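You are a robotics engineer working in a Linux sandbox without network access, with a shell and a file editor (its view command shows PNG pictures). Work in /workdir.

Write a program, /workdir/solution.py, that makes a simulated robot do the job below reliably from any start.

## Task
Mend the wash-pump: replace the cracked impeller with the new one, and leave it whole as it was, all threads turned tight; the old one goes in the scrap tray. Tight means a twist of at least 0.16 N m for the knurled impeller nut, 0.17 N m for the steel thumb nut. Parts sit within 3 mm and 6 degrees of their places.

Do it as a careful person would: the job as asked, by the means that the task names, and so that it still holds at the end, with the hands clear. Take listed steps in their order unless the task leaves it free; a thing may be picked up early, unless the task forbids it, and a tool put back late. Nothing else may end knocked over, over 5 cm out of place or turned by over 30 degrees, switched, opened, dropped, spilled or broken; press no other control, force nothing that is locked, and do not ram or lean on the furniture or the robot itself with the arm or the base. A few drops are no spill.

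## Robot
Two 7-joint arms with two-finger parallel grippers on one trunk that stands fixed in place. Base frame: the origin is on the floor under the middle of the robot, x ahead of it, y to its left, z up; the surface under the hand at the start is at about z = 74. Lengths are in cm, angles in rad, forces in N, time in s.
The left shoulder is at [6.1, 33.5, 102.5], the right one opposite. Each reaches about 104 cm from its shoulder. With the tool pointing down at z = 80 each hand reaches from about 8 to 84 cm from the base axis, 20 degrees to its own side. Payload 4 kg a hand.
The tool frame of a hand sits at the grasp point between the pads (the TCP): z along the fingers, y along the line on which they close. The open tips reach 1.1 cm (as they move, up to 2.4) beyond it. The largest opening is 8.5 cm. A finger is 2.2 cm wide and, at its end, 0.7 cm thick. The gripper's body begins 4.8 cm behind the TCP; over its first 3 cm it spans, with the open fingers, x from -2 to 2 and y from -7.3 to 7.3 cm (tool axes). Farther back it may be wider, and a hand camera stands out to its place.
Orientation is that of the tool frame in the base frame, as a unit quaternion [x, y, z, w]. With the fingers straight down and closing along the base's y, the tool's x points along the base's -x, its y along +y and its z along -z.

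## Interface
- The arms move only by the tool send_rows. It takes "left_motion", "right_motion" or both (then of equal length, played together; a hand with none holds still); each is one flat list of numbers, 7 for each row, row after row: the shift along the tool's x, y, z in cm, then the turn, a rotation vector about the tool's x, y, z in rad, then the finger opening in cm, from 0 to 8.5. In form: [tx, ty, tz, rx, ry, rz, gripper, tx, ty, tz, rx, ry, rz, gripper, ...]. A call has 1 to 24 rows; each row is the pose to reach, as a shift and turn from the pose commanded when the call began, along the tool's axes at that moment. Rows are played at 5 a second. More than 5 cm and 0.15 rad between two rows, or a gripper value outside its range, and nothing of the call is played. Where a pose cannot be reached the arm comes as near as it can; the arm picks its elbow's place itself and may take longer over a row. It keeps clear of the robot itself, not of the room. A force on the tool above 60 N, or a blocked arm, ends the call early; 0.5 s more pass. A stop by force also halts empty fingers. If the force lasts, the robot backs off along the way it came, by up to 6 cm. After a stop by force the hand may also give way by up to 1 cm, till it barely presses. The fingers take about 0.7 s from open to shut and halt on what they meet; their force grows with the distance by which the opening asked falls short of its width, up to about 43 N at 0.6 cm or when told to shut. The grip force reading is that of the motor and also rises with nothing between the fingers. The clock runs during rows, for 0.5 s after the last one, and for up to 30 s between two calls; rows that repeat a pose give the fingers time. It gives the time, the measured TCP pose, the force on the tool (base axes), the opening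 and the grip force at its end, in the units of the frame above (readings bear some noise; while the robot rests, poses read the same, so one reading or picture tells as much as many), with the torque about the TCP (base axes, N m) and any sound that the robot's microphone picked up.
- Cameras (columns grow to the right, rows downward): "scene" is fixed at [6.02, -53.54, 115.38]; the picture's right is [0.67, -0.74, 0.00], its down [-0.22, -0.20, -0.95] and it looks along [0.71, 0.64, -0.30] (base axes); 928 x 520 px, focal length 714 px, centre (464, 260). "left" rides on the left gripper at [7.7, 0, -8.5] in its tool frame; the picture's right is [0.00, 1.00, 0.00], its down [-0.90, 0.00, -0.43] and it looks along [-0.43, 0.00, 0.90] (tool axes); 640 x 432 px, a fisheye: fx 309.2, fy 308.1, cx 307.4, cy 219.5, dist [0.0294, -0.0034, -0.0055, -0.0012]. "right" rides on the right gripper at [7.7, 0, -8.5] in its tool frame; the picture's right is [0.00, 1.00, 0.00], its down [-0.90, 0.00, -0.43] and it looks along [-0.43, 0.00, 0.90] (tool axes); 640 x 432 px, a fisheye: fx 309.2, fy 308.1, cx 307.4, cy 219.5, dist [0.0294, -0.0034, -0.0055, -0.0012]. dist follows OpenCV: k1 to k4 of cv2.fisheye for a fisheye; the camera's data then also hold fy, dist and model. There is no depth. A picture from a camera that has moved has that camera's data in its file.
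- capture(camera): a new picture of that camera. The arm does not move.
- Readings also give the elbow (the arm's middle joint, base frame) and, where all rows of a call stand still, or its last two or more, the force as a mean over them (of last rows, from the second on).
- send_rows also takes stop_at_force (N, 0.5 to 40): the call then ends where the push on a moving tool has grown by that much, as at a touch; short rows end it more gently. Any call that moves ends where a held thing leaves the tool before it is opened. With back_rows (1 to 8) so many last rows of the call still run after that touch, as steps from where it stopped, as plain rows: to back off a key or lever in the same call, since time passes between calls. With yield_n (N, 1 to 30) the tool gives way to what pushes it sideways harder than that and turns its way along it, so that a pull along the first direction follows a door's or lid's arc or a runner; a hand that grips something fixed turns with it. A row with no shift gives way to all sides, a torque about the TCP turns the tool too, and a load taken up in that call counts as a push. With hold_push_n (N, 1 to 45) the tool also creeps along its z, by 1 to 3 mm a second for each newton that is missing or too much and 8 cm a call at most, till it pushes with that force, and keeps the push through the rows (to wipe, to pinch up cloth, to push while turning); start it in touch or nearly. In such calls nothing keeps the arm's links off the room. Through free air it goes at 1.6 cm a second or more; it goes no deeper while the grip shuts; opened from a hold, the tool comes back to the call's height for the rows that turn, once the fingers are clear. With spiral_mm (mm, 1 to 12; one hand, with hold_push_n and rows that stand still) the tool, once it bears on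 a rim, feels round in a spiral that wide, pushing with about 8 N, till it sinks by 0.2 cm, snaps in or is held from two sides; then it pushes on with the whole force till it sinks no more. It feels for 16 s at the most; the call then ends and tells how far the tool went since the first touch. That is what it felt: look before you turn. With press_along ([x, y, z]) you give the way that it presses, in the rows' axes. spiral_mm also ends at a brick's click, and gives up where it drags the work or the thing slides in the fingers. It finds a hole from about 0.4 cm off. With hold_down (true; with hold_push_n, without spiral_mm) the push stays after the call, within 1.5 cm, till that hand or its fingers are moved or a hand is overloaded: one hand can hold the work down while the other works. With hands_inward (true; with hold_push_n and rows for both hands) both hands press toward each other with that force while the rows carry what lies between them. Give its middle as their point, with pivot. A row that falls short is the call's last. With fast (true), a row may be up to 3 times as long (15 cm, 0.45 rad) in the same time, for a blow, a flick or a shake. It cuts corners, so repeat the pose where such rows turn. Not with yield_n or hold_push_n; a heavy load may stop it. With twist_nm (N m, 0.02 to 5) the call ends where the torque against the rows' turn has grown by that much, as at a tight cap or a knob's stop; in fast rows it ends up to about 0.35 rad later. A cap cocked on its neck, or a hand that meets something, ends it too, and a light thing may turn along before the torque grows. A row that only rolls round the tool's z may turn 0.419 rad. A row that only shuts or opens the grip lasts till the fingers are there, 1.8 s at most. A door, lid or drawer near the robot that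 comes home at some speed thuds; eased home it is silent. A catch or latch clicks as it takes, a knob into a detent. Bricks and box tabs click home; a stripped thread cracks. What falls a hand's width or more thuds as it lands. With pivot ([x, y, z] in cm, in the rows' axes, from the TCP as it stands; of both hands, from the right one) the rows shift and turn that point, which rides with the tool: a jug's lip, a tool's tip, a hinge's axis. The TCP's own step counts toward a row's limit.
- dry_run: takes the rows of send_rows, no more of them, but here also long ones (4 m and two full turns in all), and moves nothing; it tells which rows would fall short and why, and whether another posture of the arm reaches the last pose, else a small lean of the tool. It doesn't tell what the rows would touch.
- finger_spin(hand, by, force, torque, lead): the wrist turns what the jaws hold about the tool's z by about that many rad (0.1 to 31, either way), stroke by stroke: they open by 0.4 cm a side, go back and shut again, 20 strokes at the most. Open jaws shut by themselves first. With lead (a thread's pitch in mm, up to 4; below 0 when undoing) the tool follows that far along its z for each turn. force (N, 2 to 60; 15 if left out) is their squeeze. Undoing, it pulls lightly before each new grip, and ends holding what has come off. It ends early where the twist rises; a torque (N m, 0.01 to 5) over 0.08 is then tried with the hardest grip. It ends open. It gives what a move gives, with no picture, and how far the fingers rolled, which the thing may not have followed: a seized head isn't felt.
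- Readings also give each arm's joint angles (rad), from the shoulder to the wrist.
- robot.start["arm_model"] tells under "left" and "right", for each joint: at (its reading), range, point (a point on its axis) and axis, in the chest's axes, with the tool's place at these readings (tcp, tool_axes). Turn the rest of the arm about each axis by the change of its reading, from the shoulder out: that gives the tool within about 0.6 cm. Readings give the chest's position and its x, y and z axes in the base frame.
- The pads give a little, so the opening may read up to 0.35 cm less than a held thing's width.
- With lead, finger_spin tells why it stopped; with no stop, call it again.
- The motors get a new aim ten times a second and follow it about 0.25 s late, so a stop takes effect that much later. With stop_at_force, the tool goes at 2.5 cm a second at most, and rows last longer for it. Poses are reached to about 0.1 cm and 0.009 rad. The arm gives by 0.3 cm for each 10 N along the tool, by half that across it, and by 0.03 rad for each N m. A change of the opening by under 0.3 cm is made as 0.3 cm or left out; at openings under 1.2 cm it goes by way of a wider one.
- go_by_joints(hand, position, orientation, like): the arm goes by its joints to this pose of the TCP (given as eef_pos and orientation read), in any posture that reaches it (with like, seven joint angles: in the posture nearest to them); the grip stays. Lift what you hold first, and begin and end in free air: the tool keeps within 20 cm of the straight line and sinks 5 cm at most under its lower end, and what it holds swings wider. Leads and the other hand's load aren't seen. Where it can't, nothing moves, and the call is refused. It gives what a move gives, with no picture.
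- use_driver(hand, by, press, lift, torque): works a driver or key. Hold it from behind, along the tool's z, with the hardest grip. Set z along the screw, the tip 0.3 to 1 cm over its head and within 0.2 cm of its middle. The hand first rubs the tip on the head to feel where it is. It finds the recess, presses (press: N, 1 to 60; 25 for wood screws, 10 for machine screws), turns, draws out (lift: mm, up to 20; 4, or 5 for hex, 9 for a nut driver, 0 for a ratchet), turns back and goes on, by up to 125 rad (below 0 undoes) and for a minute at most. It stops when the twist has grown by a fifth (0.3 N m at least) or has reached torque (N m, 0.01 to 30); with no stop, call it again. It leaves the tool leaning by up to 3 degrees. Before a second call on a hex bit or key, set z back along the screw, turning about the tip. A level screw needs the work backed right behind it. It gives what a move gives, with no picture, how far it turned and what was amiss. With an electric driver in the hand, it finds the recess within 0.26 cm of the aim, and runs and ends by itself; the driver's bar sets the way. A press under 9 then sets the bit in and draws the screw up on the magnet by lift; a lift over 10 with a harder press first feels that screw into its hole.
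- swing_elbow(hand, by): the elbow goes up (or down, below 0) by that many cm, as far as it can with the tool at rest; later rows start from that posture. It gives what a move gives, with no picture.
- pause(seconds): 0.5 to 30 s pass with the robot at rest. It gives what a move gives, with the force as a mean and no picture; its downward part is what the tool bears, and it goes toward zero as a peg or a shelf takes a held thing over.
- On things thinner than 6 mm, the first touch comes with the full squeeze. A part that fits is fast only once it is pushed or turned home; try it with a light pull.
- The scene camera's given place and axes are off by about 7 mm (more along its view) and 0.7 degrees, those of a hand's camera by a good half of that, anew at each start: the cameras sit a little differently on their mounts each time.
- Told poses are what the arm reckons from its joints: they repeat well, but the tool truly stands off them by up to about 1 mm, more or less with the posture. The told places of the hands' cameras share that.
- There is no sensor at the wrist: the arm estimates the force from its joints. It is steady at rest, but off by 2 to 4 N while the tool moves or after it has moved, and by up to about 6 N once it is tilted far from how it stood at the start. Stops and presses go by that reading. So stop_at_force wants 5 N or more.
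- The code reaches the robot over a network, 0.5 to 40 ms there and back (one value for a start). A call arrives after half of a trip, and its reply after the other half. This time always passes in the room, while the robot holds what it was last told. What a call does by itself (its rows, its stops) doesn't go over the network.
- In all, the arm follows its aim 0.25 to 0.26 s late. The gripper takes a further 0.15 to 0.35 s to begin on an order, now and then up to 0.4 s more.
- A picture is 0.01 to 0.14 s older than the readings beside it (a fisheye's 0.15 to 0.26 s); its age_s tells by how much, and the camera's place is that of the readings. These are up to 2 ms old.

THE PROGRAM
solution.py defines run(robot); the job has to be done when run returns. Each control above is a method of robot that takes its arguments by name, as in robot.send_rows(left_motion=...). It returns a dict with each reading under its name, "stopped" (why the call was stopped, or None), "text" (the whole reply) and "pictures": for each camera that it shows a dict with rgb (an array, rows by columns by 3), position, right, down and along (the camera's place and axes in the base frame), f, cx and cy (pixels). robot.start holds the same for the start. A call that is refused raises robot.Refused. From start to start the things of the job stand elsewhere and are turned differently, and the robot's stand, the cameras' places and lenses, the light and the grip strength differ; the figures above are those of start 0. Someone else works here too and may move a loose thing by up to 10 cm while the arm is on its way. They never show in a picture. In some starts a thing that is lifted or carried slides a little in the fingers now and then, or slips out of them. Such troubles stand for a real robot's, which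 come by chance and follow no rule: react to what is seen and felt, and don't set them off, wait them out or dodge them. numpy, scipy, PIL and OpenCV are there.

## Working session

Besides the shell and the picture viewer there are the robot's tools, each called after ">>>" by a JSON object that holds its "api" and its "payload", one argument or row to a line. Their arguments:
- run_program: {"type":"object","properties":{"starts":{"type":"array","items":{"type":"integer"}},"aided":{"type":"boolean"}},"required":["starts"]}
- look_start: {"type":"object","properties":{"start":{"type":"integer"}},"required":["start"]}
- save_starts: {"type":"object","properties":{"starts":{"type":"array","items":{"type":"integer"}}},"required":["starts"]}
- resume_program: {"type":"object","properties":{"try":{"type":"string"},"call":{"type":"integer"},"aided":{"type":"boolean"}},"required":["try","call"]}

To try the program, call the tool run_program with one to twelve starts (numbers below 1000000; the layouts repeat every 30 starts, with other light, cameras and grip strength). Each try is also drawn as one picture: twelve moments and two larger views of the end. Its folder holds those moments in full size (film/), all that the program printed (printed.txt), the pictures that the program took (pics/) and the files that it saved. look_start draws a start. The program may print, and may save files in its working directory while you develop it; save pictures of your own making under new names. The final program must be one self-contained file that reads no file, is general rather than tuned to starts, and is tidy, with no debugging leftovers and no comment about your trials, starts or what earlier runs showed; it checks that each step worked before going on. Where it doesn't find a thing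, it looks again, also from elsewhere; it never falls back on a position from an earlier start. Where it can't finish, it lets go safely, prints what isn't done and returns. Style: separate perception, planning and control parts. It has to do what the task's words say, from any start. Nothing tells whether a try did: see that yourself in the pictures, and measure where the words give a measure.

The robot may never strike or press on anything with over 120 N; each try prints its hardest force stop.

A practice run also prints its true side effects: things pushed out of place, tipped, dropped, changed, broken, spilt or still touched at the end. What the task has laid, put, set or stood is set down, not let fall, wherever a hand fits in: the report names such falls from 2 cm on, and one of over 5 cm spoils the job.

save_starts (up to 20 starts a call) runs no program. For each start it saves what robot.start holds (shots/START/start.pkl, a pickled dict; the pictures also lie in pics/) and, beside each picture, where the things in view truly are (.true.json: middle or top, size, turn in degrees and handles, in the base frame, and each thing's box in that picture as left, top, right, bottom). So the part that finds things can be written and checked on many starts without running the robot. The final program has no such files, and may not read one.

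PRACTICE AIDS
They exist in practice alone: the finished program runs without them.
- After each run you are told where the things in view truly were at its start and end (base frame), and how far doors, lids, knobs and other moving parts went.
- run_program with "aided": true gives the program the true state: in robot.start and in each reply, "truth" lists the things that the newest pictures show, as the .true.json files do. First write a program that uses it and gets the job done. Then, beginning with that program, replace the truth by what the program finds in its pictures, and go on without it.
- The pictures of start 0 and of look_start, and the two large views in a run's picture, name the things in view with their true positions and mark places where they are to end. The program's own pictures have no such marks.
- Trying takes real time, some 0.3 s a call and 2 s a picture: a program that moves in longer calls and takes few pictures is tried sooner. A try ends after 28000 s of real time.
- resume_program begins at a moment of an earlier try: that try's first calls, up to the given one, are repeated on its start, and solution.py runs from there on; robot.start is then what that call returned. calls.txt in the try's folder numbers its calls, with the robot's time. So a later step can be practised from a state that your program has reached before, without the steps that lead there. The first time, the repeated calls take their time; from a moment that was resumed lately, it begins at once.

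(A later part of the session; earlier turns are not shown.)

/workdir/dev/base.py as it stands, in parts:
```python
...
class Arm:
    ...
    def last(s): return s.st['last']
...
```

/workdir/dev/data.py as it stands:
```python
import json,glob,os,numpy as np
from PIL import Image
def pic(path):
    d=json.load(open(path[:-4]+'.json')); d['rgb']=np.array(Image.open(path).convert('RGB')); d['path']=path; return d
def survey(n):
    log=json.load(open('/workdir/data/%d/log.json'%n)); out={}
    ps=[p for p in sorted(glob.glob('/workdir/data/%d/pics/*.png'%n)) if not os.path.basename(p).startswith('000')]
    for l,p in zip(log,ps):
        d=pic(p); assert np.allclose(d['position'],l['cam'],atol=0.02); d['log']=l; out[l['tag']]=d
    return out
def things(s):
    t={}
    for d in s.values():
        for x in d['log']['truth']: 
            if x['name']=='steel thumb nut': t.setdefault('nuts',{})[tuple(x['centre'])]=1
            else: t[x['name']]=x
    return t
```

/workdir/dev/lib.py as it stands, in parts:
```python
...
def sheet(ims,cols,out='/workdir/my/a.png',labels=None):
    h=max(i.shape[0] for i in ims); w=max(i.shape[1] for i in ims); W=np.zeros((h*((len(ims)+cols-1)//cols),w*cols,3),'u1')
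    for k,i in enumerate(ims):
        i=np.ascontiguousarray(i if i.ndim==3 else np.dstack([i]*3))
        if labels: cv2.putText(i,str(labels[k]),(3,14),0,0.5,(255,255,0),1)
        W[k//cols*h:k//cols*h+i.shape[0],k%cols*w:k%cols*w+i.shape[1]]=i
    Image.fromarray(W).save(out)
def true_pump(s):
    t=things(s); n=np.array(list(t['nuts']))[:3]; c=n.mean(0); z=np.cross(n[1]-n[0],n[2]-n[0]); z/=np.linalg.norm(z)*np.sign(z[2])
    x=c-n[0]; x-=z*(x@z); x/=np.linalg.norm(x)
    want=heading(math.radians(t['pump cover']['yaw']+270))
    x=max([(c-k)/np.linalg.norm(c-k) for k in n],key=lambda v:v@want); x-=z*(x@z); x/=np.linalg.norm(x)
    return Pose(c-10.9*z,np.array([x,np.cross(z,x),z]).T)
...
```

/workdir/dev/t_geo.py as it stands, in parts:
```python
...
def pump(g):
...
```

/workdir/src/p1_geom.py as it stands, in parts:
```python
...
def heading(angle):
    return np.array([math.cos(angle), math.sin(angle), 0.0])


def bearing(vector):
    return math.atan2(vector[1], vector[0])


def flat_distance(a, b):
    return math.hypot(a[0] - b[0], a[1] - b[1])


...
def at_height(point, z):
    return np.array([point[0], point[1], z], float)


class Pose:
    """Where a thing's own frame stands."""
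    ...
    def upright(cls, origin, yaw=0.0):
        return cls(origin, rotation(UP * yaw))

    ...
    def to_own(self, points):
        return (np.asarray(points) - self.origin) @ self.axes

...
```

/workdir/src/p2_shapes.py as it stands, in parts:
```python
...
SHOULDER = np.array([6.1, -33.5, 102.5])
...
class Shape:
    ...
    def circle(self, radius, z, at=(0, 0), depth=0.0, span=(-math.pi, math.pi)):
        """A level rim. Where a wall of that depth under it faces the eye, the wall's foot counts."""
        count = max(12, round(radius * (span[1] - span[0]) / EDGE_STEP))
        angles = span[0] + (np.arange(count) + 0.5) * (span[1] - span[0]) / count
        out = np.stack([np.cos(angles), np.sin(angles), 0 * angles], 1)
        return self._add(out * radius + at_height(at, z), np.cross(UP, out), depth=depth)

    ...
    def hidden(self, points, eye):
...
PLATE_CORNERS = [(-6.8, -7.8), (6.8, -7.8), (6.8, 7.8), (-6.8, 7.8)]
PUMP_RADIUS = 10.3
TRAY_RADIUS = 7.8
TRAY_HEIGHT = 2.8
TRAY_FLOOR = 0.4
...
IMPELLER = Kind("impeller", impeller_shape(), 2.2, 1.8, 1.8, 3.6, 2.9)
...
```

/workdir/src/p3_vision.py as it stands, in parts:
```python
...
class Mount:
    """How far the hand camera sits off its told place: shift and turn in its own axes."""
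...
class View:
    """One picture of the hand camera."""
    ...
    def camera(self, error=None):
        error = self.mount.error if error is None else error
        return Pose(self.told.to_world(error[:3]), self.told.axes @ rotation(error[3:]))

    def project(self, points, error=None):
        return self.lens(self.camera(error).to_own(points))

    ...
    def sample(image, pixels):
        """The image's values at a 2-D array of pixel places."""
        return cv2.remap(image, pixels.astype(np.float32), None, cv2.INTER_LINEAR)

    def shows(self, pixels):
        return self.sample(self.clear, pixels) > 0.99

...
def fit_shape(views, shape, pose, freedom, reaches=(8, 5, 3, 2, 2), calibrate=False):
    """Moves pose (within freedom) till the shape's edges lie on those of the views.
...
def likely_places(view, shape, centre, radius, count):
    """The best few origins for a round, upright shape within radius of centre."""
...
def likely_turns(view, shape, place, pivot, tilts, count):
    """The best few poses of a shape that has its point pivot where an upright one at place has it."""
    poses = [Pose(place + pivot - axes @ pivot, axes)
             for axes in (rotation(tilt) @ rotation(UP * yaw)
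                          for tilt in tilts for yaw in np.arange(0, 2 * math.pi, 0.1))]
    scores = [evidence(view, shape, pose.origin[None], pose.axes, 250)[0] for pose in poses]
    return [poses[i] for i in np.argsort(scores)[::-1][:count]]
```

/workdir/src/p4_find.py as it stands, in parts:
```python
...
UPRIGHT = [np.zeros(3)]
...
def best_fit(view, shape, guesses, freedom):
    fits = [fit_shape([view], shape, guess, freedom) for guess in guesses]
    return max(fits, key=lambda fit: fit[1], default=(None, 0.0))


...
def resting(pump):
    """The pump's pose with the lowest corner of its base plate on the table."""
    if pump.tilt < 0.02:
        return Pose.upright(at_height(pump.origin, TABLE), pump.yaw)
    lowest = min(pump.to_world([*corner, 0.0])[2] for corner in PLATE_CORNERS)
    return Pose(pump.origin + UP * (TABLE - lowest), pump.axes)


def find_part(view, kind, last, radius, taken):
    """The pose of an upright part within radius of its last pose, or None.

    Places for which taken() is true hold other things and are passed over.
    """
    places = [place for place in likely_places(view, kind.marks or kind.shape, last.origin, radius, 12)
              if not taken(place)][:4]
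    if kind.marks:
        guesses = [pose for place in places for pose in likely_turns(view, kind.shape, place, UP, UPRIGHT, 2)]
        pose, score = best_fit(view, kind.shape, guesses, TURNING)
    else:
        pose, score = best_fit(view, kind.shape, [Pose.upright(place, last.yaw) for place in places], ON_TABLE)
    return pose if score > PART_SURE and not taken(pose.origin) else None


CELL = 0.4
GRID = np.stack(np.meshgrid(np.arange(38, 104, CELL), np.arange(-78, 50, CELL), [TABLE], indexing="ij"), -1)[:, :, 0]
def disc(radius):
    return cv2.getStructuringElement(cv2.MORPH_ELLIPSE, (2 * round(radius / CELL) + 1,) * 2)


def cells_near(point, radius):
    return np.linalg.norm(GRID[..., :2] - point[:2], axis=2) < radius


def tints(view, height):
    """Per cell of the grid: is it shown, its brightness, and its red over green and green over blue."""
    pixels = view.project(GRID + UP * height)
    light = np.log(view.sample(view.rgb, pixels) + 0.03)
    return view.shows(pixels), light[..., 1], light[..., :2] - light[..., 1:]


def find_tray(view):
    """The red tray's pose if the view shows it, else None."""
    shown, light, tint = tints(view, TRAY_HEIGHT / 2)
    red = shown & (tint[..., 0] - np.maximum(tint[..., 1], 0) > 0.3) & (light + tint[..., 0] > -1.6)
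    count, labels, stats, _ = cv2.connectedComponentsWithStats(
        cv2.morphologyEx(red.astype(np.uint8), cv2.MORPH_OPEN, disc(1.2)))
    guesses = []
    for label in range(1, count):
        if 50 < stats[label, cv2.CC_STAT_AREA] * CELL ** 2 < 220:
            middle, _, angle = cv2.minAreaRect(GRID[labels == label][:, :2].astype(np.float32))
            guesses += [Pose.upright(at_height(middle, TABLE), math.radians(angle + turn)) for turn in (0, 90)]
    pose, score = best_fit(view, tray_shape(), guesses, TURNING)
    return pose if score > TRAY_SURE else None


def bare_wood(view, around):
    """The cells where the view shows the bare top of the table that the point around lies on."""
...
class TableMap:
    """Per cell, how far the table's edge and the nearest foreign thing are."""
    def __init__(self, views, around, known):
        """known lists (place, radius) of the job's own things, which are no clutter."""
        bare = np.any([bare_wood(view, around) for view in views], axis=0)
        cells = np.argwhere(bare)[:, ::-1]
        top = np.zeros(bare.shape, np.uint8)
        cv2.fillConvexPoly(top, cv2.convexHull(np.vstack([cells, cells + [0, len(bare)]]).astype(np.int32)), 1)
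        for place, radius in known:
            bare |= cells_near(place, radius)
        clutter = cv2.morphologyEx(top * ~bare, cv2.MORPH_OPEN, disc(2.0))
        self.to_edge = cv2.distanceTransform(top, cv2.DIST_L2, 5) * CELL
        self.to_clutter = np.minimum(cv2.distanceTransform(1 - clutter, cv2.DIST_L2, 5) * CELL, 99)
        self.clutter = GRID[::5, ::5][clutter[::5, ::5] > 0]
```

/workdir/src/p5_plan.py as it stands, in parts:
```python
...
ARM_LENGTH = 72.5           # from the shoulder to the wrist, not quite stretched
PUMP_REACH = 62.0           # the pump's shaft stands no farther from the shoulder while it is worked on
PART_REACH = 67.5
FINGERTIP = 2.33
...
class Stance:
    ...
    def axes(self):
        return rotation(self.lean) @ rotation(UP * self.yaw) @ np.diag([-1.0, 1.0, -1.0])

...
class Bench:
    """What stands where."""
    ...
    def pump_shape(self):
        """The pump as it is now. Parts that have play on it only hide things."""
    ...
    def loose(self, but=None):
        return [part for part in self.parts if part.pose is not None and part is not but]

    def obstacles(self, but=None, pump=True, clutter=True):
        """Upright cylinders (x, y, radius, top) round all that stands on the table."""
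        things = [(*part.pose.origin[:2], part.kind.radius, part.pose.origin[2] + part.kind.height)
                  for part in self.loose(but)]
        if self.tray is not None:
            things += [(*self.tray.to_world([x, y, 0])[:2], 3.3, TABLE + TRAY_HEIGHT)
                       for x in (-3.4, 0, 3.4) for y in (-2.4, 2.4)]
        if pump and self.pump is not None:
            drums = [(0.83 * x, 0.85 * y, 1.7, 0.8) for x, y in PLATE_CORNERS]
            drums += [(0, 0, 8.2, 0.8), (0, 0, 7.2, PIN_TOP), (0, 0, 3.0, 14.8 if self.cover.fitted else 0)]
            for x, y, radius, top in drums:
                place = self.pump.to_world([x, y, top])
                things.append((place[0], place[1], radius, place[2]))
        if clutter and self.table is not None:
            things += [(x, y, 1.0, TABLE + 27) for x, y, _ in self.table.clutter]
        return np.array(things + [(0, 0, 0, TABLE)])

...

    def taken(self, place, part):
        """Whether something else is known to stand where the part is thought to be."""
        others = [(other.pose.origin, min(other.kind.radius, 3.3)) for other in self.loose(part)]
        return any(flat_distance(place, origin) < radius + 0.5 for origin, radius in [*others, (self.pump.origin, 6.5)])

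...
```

View /workdir/my/a.png

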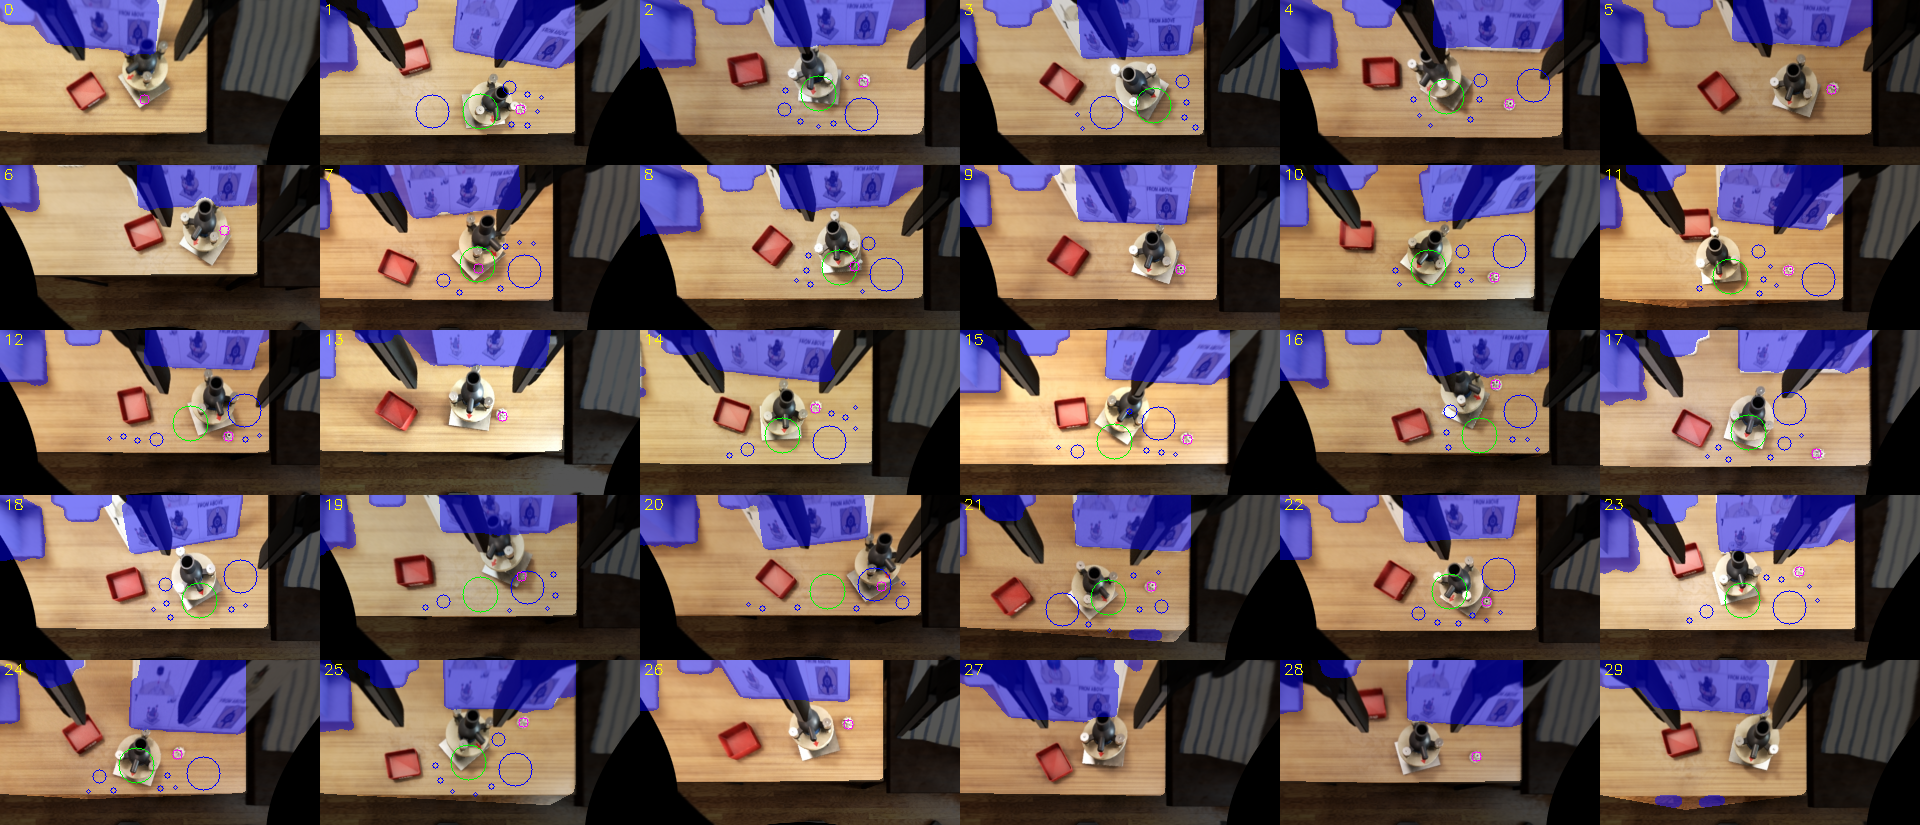

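```bash
cd /workdir && python - <<'EOF'
s=open('src/p4_find.py').read()
s=s.replace('''    red = shown & (tint[..., 0] - np.maximum(tint[..., 1], 0) > 0.3) & (light + tint[..., 0] > -1.6)
    count, labels, stats, _ = cv2.connectedComponentsWithStats(
        cv2.morphologyEx(red.astype(np.uint8), cv2.MORPH_OPEN, disc(1.2)))
''','''    red = shown & (tint[..., 0] - np.maximum(tint[..., 1], 0) > 0.2) & (light + tint[..., 0] > -1.5)
    red = cv2.morphologyEx(red.astype(np.uint8), cv2.MORPH_CLOSE, disc(0.8))
    count, labels, stats, _ = cv2.connectedComponentsWithStats(cv2.morphologyEx(red, cv2.MORPH_OPEN, disc(1.2)))
''')
a=s.index('def find_part'); b=s.index('CELL = 0.4')
s=s[:a]+'''def find_part(view, kind, last, radius, possible):
    """The best pose of an upright part within radius of its last pose, and its score.

    Only places for which possible(view, place) holds are considered.
    """
    places = likely_places(view, kind.marks or kind.shape, last.origin, radius, 20)
    places = [place for place in places if possible(view, place)][:4]
    if kind.marks:
        guesses = [pose for place in places for pose in likely_turns(view, kind.shape, place, UP, UPRIGHT, 2)]
        return best_fit(view, kind.shape, guesses, TURNING)
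    return best_fit(view, kind.shape, [Pose.upright(place, last.yaw) for place in places], ON_TABLE)


'''+s[b:]
s=s.replace('''def tints(''','''def cell_of(point):
    return tuple(np.clip(np.round((point[:2] - GRID[0, 0, :2]) / CELL).astype(int), 0, np.array(GRID.shape[:2]) - 1))


def distance_to_box(pose, corner):
    """Per cell, the distance to the level rectangle that has this corner in the pose's frame."""
    return np.linalg.norm(np.maximum(abs(pose.to_own(GRID)[..., :2]) - corner, 0), axis=2)


def tints(''')
a=s.index('        bare = np.any(')
s=s[:a]+'''        votes = np.sum([bare_wood(view, around) for view in views], axis=0)
        chances = np.sum([view.shows(view.project(GRID)) for view in views], axis=0)
        cells = np.argwhere((votes >= 2) & (votes > 0.5 * chances))[:, ::-1]
        top = np.zeros(votes.shape, np.uint8)
        cv2.fillConvexPoly(top, cv2.convexHull(np.vstack([cells, cells + [0, len(top)]]).astype(np.int32)), 1)
        explained = np.any([votes > 0] + [cells_near(place, radius) for place, radius in known], axis=0)
        clutter = cv2.morphologyEx(top * ~explained, cv2.MORPH_OPEN, disc(3.2))
        self.to_edge = cv2.distanceTransform(top, cv2.DIST_L2, 5) * CELL
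        self.to_clutter = np.minimum(cv2.distanceTransform(1 - clutter, cv2.DIST_L2, 5) * CELL, 99)
        self.clutter = GRID[::5, ::5][clutter[::5, ::5] > 0]
'''
open('src/p4_find.py','w').write(s)
s=open('src/p2_shapes.py').read()
s=s.replace("TRAY_RADIUS = 7.8\n","TRAY_CORNER = (6.0, 5.0)\n")
open('src/p2_shapes.py','w').write(s)
s=open('src/p5_plan.py').read()
s=s.replace("PUMP_REACH = 62.0 ","PUMP_REACH = 62.5 ").replace("PART_REACH = 67.5","PART_REACH = 69.5")
s=s.replace('''        things = [(*part.pose.origin[:2], part.kind.radius, part.pose.origin[2] + part.kind.height)
                  for part in self.loose(but)]
''','''        things = []
        for part in self.loose(but):
            x, y, z = part.pose.origin
            things += [(x, y, part.kind.radius, z + min(part.kind.height, 2.1)),
                       (x, y, min(part.kind.radius, 3.0), z + part.kind.height)]
''')
a=s.index('    def taken(')
s=s[:a]+'''    def could_stand(self, part, view, place):
        """Whether the view could show the part on the table at this place."""
        if self.table.to_edge[cell_of(place)] == 0 or self.table.to_clutter[cell_of(place)] == 0:
            return False
        if any(flat_distance(place, other.pose.origin) < min(other.kind.radius, 3.3) + 0.5
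               for other in self.loose(part)):
            return False
        top = self.pump.to_own(place + UP * part.kind.height)
        return not self.pump_shape().hidden(top[None], self.pump.to_own(view.camera().origin))[0]

    def choose_berth(self, part, pump, berths, spoilt=()):
        """The free place nearest to the pump where the hand can put the part down and take it again."""
        radius = part.kind.radius
        from_pump = np.linalg.norm(GRID - pump.origin, axis=2)
        fits = (self.table.to_edge > min(radius + 2.0, 7.0)) & (self.table.to_clutter > max(radius + 2.0, 7.0))
        fits &= cells_near(SHOULDER, PART_REACH) & (from_pump > max(12.5, radius + 8.5))
        fits &= distance_to_box(pump, PLATE_CORNERS[2]) > radius + 1.5
        fits &= distance_to_box(self.tray, TRAY_CORNER) > max(radius + 1.5, 4.0)
        for other in self.parts:
            place = berths.get(other) if other.pose is None else other.pose.origin
            if other is not part and place is not None:
                fits &= ~cells_near(place, radius + other.kind.radius + 2.5)
        for place in spoilt:
            fits &= ~cells_near(place, radius + 4.0)
        if not fits.any():
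            return None
        cost = from_pump - np.minimum(self.table.to_edge, radius + 4.0)
        return GRID[fits][np.argmin(cost[fits])]

    def lay_out(self, pump):
        """A berth for each part that comes off, or None if they do not all find one."""
        berths = {}
        for part in sorted(self.kept, key=lambda part: -part.kind.radius):
            berths[part] = self.choose_berth(part, pump, berths)
            if berths[part] is None:
                return None
        return berths

    def work_places(self, slack):
        """The cells where the pump can stand to be worked on."""
        fits = cells_near(SHOULDER, PUMP_REACH + slack) & (self.table.to_edge > 8.0 - slack)
        fits &= self.table.to_clutter > 14.0 - slack
        fits &= distance_to_box(self.tray, TRAY_CORNER) > PUMP_RADIUS + 1.0 - slack
        if self.new_impeller.pose is not None:
            fits &= ~cells_near(self.new_impeller.pose.origin, 14.0 - slack)
        elif self.pump.tilt > 0:
            raised_side = self.pump.origin - 5.5 * heading(bearing(self.pump.axes[:, 2]))
            fits &= ~cells_near(raised_side, 15.0 - slack)
        return fits

    def pump_stands_well(self):
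        return (self.pump.tilt == 0 and self.work_places(1.2)[cell_of(self.pump.origin)]
                and self.lay_out(self.pump) is not None)

    def choose_work_place(self):
        """The nearest pose for the pump that leaves room for all its parts, if possible with some to spare."""
        places = sorted(GRID[::3, ::3][self.work_places(0.0)[::3, ::3]],
                        key=lambda place: flat_distance(place, self.pump.origin))
        for spare in (1.5, 0.0):
            for place in places:
                if all(self.lay_out(Pose.upright(place + [0, shift, 0], self.pump.yaw)) for shift in {-spare, 0, spare}):
                    return Pose.upright(place, self.pump.yaw)
        return None
'''
open('src/p5_plan.py','w').write(s)
EOF
cat > dev/t_plan.py <<'EOF'
exec(open('/workdir/dev/lib.py').read())
ims=[]
for n in range(30):
    s=survey(n); m=Mount(); t0=time.time(); b=Bench(); b.pump=resting(true_pump(s)); T=things(s)
    vs=[View(s[t],8.5,m) for t in ('s1','s2','c0','c1','c2','c3')]
    fit_shape(vs[2:],b.pump_shape(),b.pump,FREE*[1,1,0,1,1,1],(12,8,6,4,3,2,2),True)
    trs=[find_tray(v) for v in vs]; e=' '.join('-' if t is None else '%.1f'%flat_distance(t.origin,T['scrap']['top']) for t in trs)
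    b.tray=[t for t in trs if t is not None][0]
    b.table=TableMap(vs,b.pump.origin,[(b.pump.origin,13),(b.tray.origin,10)])
    imp=[find_part(v,IMPELLER,Pose.upright(at_height(b.pump.origin+[0,-12,0],74)),26,lambda v,p:b.could_stand(b.new_impeller,v,p)) for v in vs[:6]]
    ei=' '.join('-' if t is None else '%.2f%s'%(q,'' if 'new impeller' in T and flat_distance(t.origin,T['new impeller']['centre'])<1.5 else 'x') for t,q in imp)
    best=max(imp,key=lambda f:f[1]); b.new_impeller.pose=best[0] if best[1]>0.6 else None
    t1=time.time()
    ok=b.pump_stands_well(); pl=b.pump if ok else b.choose_work_place()
    print(n,e,'|',ei,ok,None if pl is None else (pl.origin[:2].round(0),round(flat_distance(pl.origin,b.pump.origin))),'%.1f %.1f'%(t1-t0,time.time()-t1))
    im=(vs[0].sample(vs[0].rgb,vs[0].project(GRID))*255).astype('u1'); im2=(vs[1].sample(vs[1].rgb,vs[1].project(GRID))*255).astype('u1')
    if b.pump.origin[1]>-17: im=im2
    im[b.table.to_edge==0]//=3; im[b.table.to_clutter==0]=im[b.table.to_clutter==0]//2+np.uint8([0,0,120])
    c=lambda p,r,col:cv2.circle(im,(int((p[1]+78)/CELL),int((p[0]-38)/CELL)),int(r/CELL),col,1)
    if pl is not None:
        c(pl.origin,7.2,(0,255,0))
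        for p,q in b.lay_out(pl).items(): c(q,p.kind.radius,(0,0,255))
    if 'new impeller' in T: c(T['new impeller']['centre'],2.2,(255,0,255))
    ims.append(im[::-1,::-1])
sheet(ims,6,labels=range(30))
EOF
python dev/t_plan.py
```

```text
0 0.1 0.2 0.4 - 0.3 0.3 | 0.22x 0.28 0.27x - 0.19x 0.19x False None 1.5 0.0
1 0.9 - - - - - | 0.84 0.66 0.78 0.70 0.76 0.90 False (array([ 60., -16.]), 1) 1.4 0.3
2 0.4 0.2 0.5 - 0.3 0.3 | 0.72 0.64 0.73 0.67 0.72 - False (array([ 67., -22.]), 2) 1.4 0.3
3 0.7 0.3 0.6 - 0.6 0.9 | 0.28x 0.35x 0.25x - 0.25x - False (array([ 58., -18.]), 10) 1.3 0.3
4 0.2 0.2 0.3 - 0.2 0.4 | 0.78 0.77 0.72 0.70 0.69 0.19x False (array([ 67., -19.]), 4) 1.4 0.3
5 0.3 0.2 0.3 - 0.2 0.3 | 0.70 0.41x 0.68 0.68 0.77 0.82 False (array([ 66., -29.]), 1) 1.3 0.3
6 0.2 0.3 0.3 - 0.3 0.2 | 0.31x 0.37x 0.26x - 0.61 0.59 False None 1.3 0.0
7 0.2 0.1 0.3 - 0.2 0.3 | 0.72x 0.26x 0.23x - 0.28x - False (array([ 66., -14.]), 2) 1.3 0.3
8 0.1 0.2 0.1 - 0.2 0.2 | 0.27x 0.29x 0.20x - 0.31x - False (array([ 64., -20.]), 10) 1.3 0.3
9 0.2 0.2 0.2 - 0.0 0.4 | 0.77 0.25x 0.60 0.21x 0.57 0.90 False (array([ 64., -24.]), 4) 1.6 0.4
10 0.2 - 0.2 - 0.5 - | 0.81 0.75 0.66 0.52 0.65 0.17x False (array([63., -8.]), 2) 1.6 0.3
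11 0.2 - 0.6 0.0 - 0.2 | 0.84 0.79 0.76 0.74 0.73 0.24x False (array([60., -1.]), 5) 1.5 0.3
12 0.2 0.3 0.2 - 0.1 0.2 | 0.76 0.69 0.80 0.21x 0.45 0.84 False (array([ 68., -29.]), 6) 1.4 0.3
13 0.0 0.1 0.2 - - - | 0.67 0.68 0.73 0.73 0.84 0.75 False (array([ 68., -37.]), 26) 1.6 0.3
14 0.2 0.3 0.4 - 0.3 0.2 | 0.71 0.83 0.71 0.71 0.76 0.88 False (array([63., -8.]), 4) 1.6 0.3
15 0.2 0.3 0.3 - 0.3 0.2 | 0.73 0.75 0.68 0.64 0.66 0.31x False (array([ 66., -14.]), 2) 1.5 0.3
16 0.2 0.1 0.3 - 0.3 0.3 | 0.76 0.75x 0.72 0.21x 0.82 0.79 False (array([ 68., -25.]), 7) 1.5 0.3
17 0.2 0.2 0.2 - 0.3 0.2 | 0.87 0.78 0.70 - 0.28x 0.18x False (array([63., -8.]), 2) 1.6 0.3
18 0.5 0.3 0.4 - 0.4 0.4 | 0.34x 0.25x - - 0.31x - False (array([ 62., -20.]), 10) 1.4 0.3
19 0.6 0.3 0.6 - 0.5 - | 0.24x 0.44x 0.36x 0.18x 0.26x 0.25x False (array([ 66., -17.]), 13) 1.4 0.3
20 0.6 0.4 - - 0.4 - | 0.27x 0.43x 0.24x 0.22x 0.29x 0.19x False (array([ 68., -30.]), 13) 1.5 0.3
21 0.9 0.4 0.5 - 0.3 1.0 | 0.72 0.70 0.69 0.65 0.67 0.17x False (array([61., -4.]), 3) 1.4 0.3
22 0.5 0.3 0.5 - 0.6 0.6 | 0.64 0.28x 0.53 - 0.31x 0.70 False (array([ 66., -19.]), 5) 1.4 0.3
23 0.5 - - - - - | 0.73 0.81 0.71 0.72 0.76 0.25x False (array([63., -8.]), 7) 1.3 0.3
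24 0.5 0.1 - - - - | 0.69 0.72 0.71 0.68 0.69 - True (array([62., -4.]), 0) 1.3 0.1
25 0.4 0.2 0.3 - 0.3 0.4 | 0.69 0.64 0.70 0.69 0.69 - False (array([63., -8.]), 7) 1.3 0.3
26 0.4 0.2 0.4 - 0.3 - | 0.72 0.24x 0.73 0.77 0.84 0.78 False (array([ 67., -22.]), 5) 1.3 0.3
27 0.5 0.1 0.2 - 0.3 0.3 | 0.30x 0.27x - - 0.24x 0.33x False None 1.3 0.0
28 0.3 - - 0.2 - - | 0.71 0.70 0.69 0.56 0.68 0.16x False (array([ 64., -12.]), 7) 1.2 0.3
29 0.3 0.2 0.3 - 0.3 1.4 | 0.25x 0.25x - - 0.25x - False (array([60., -7.]), 10) 1.2 0.3
```

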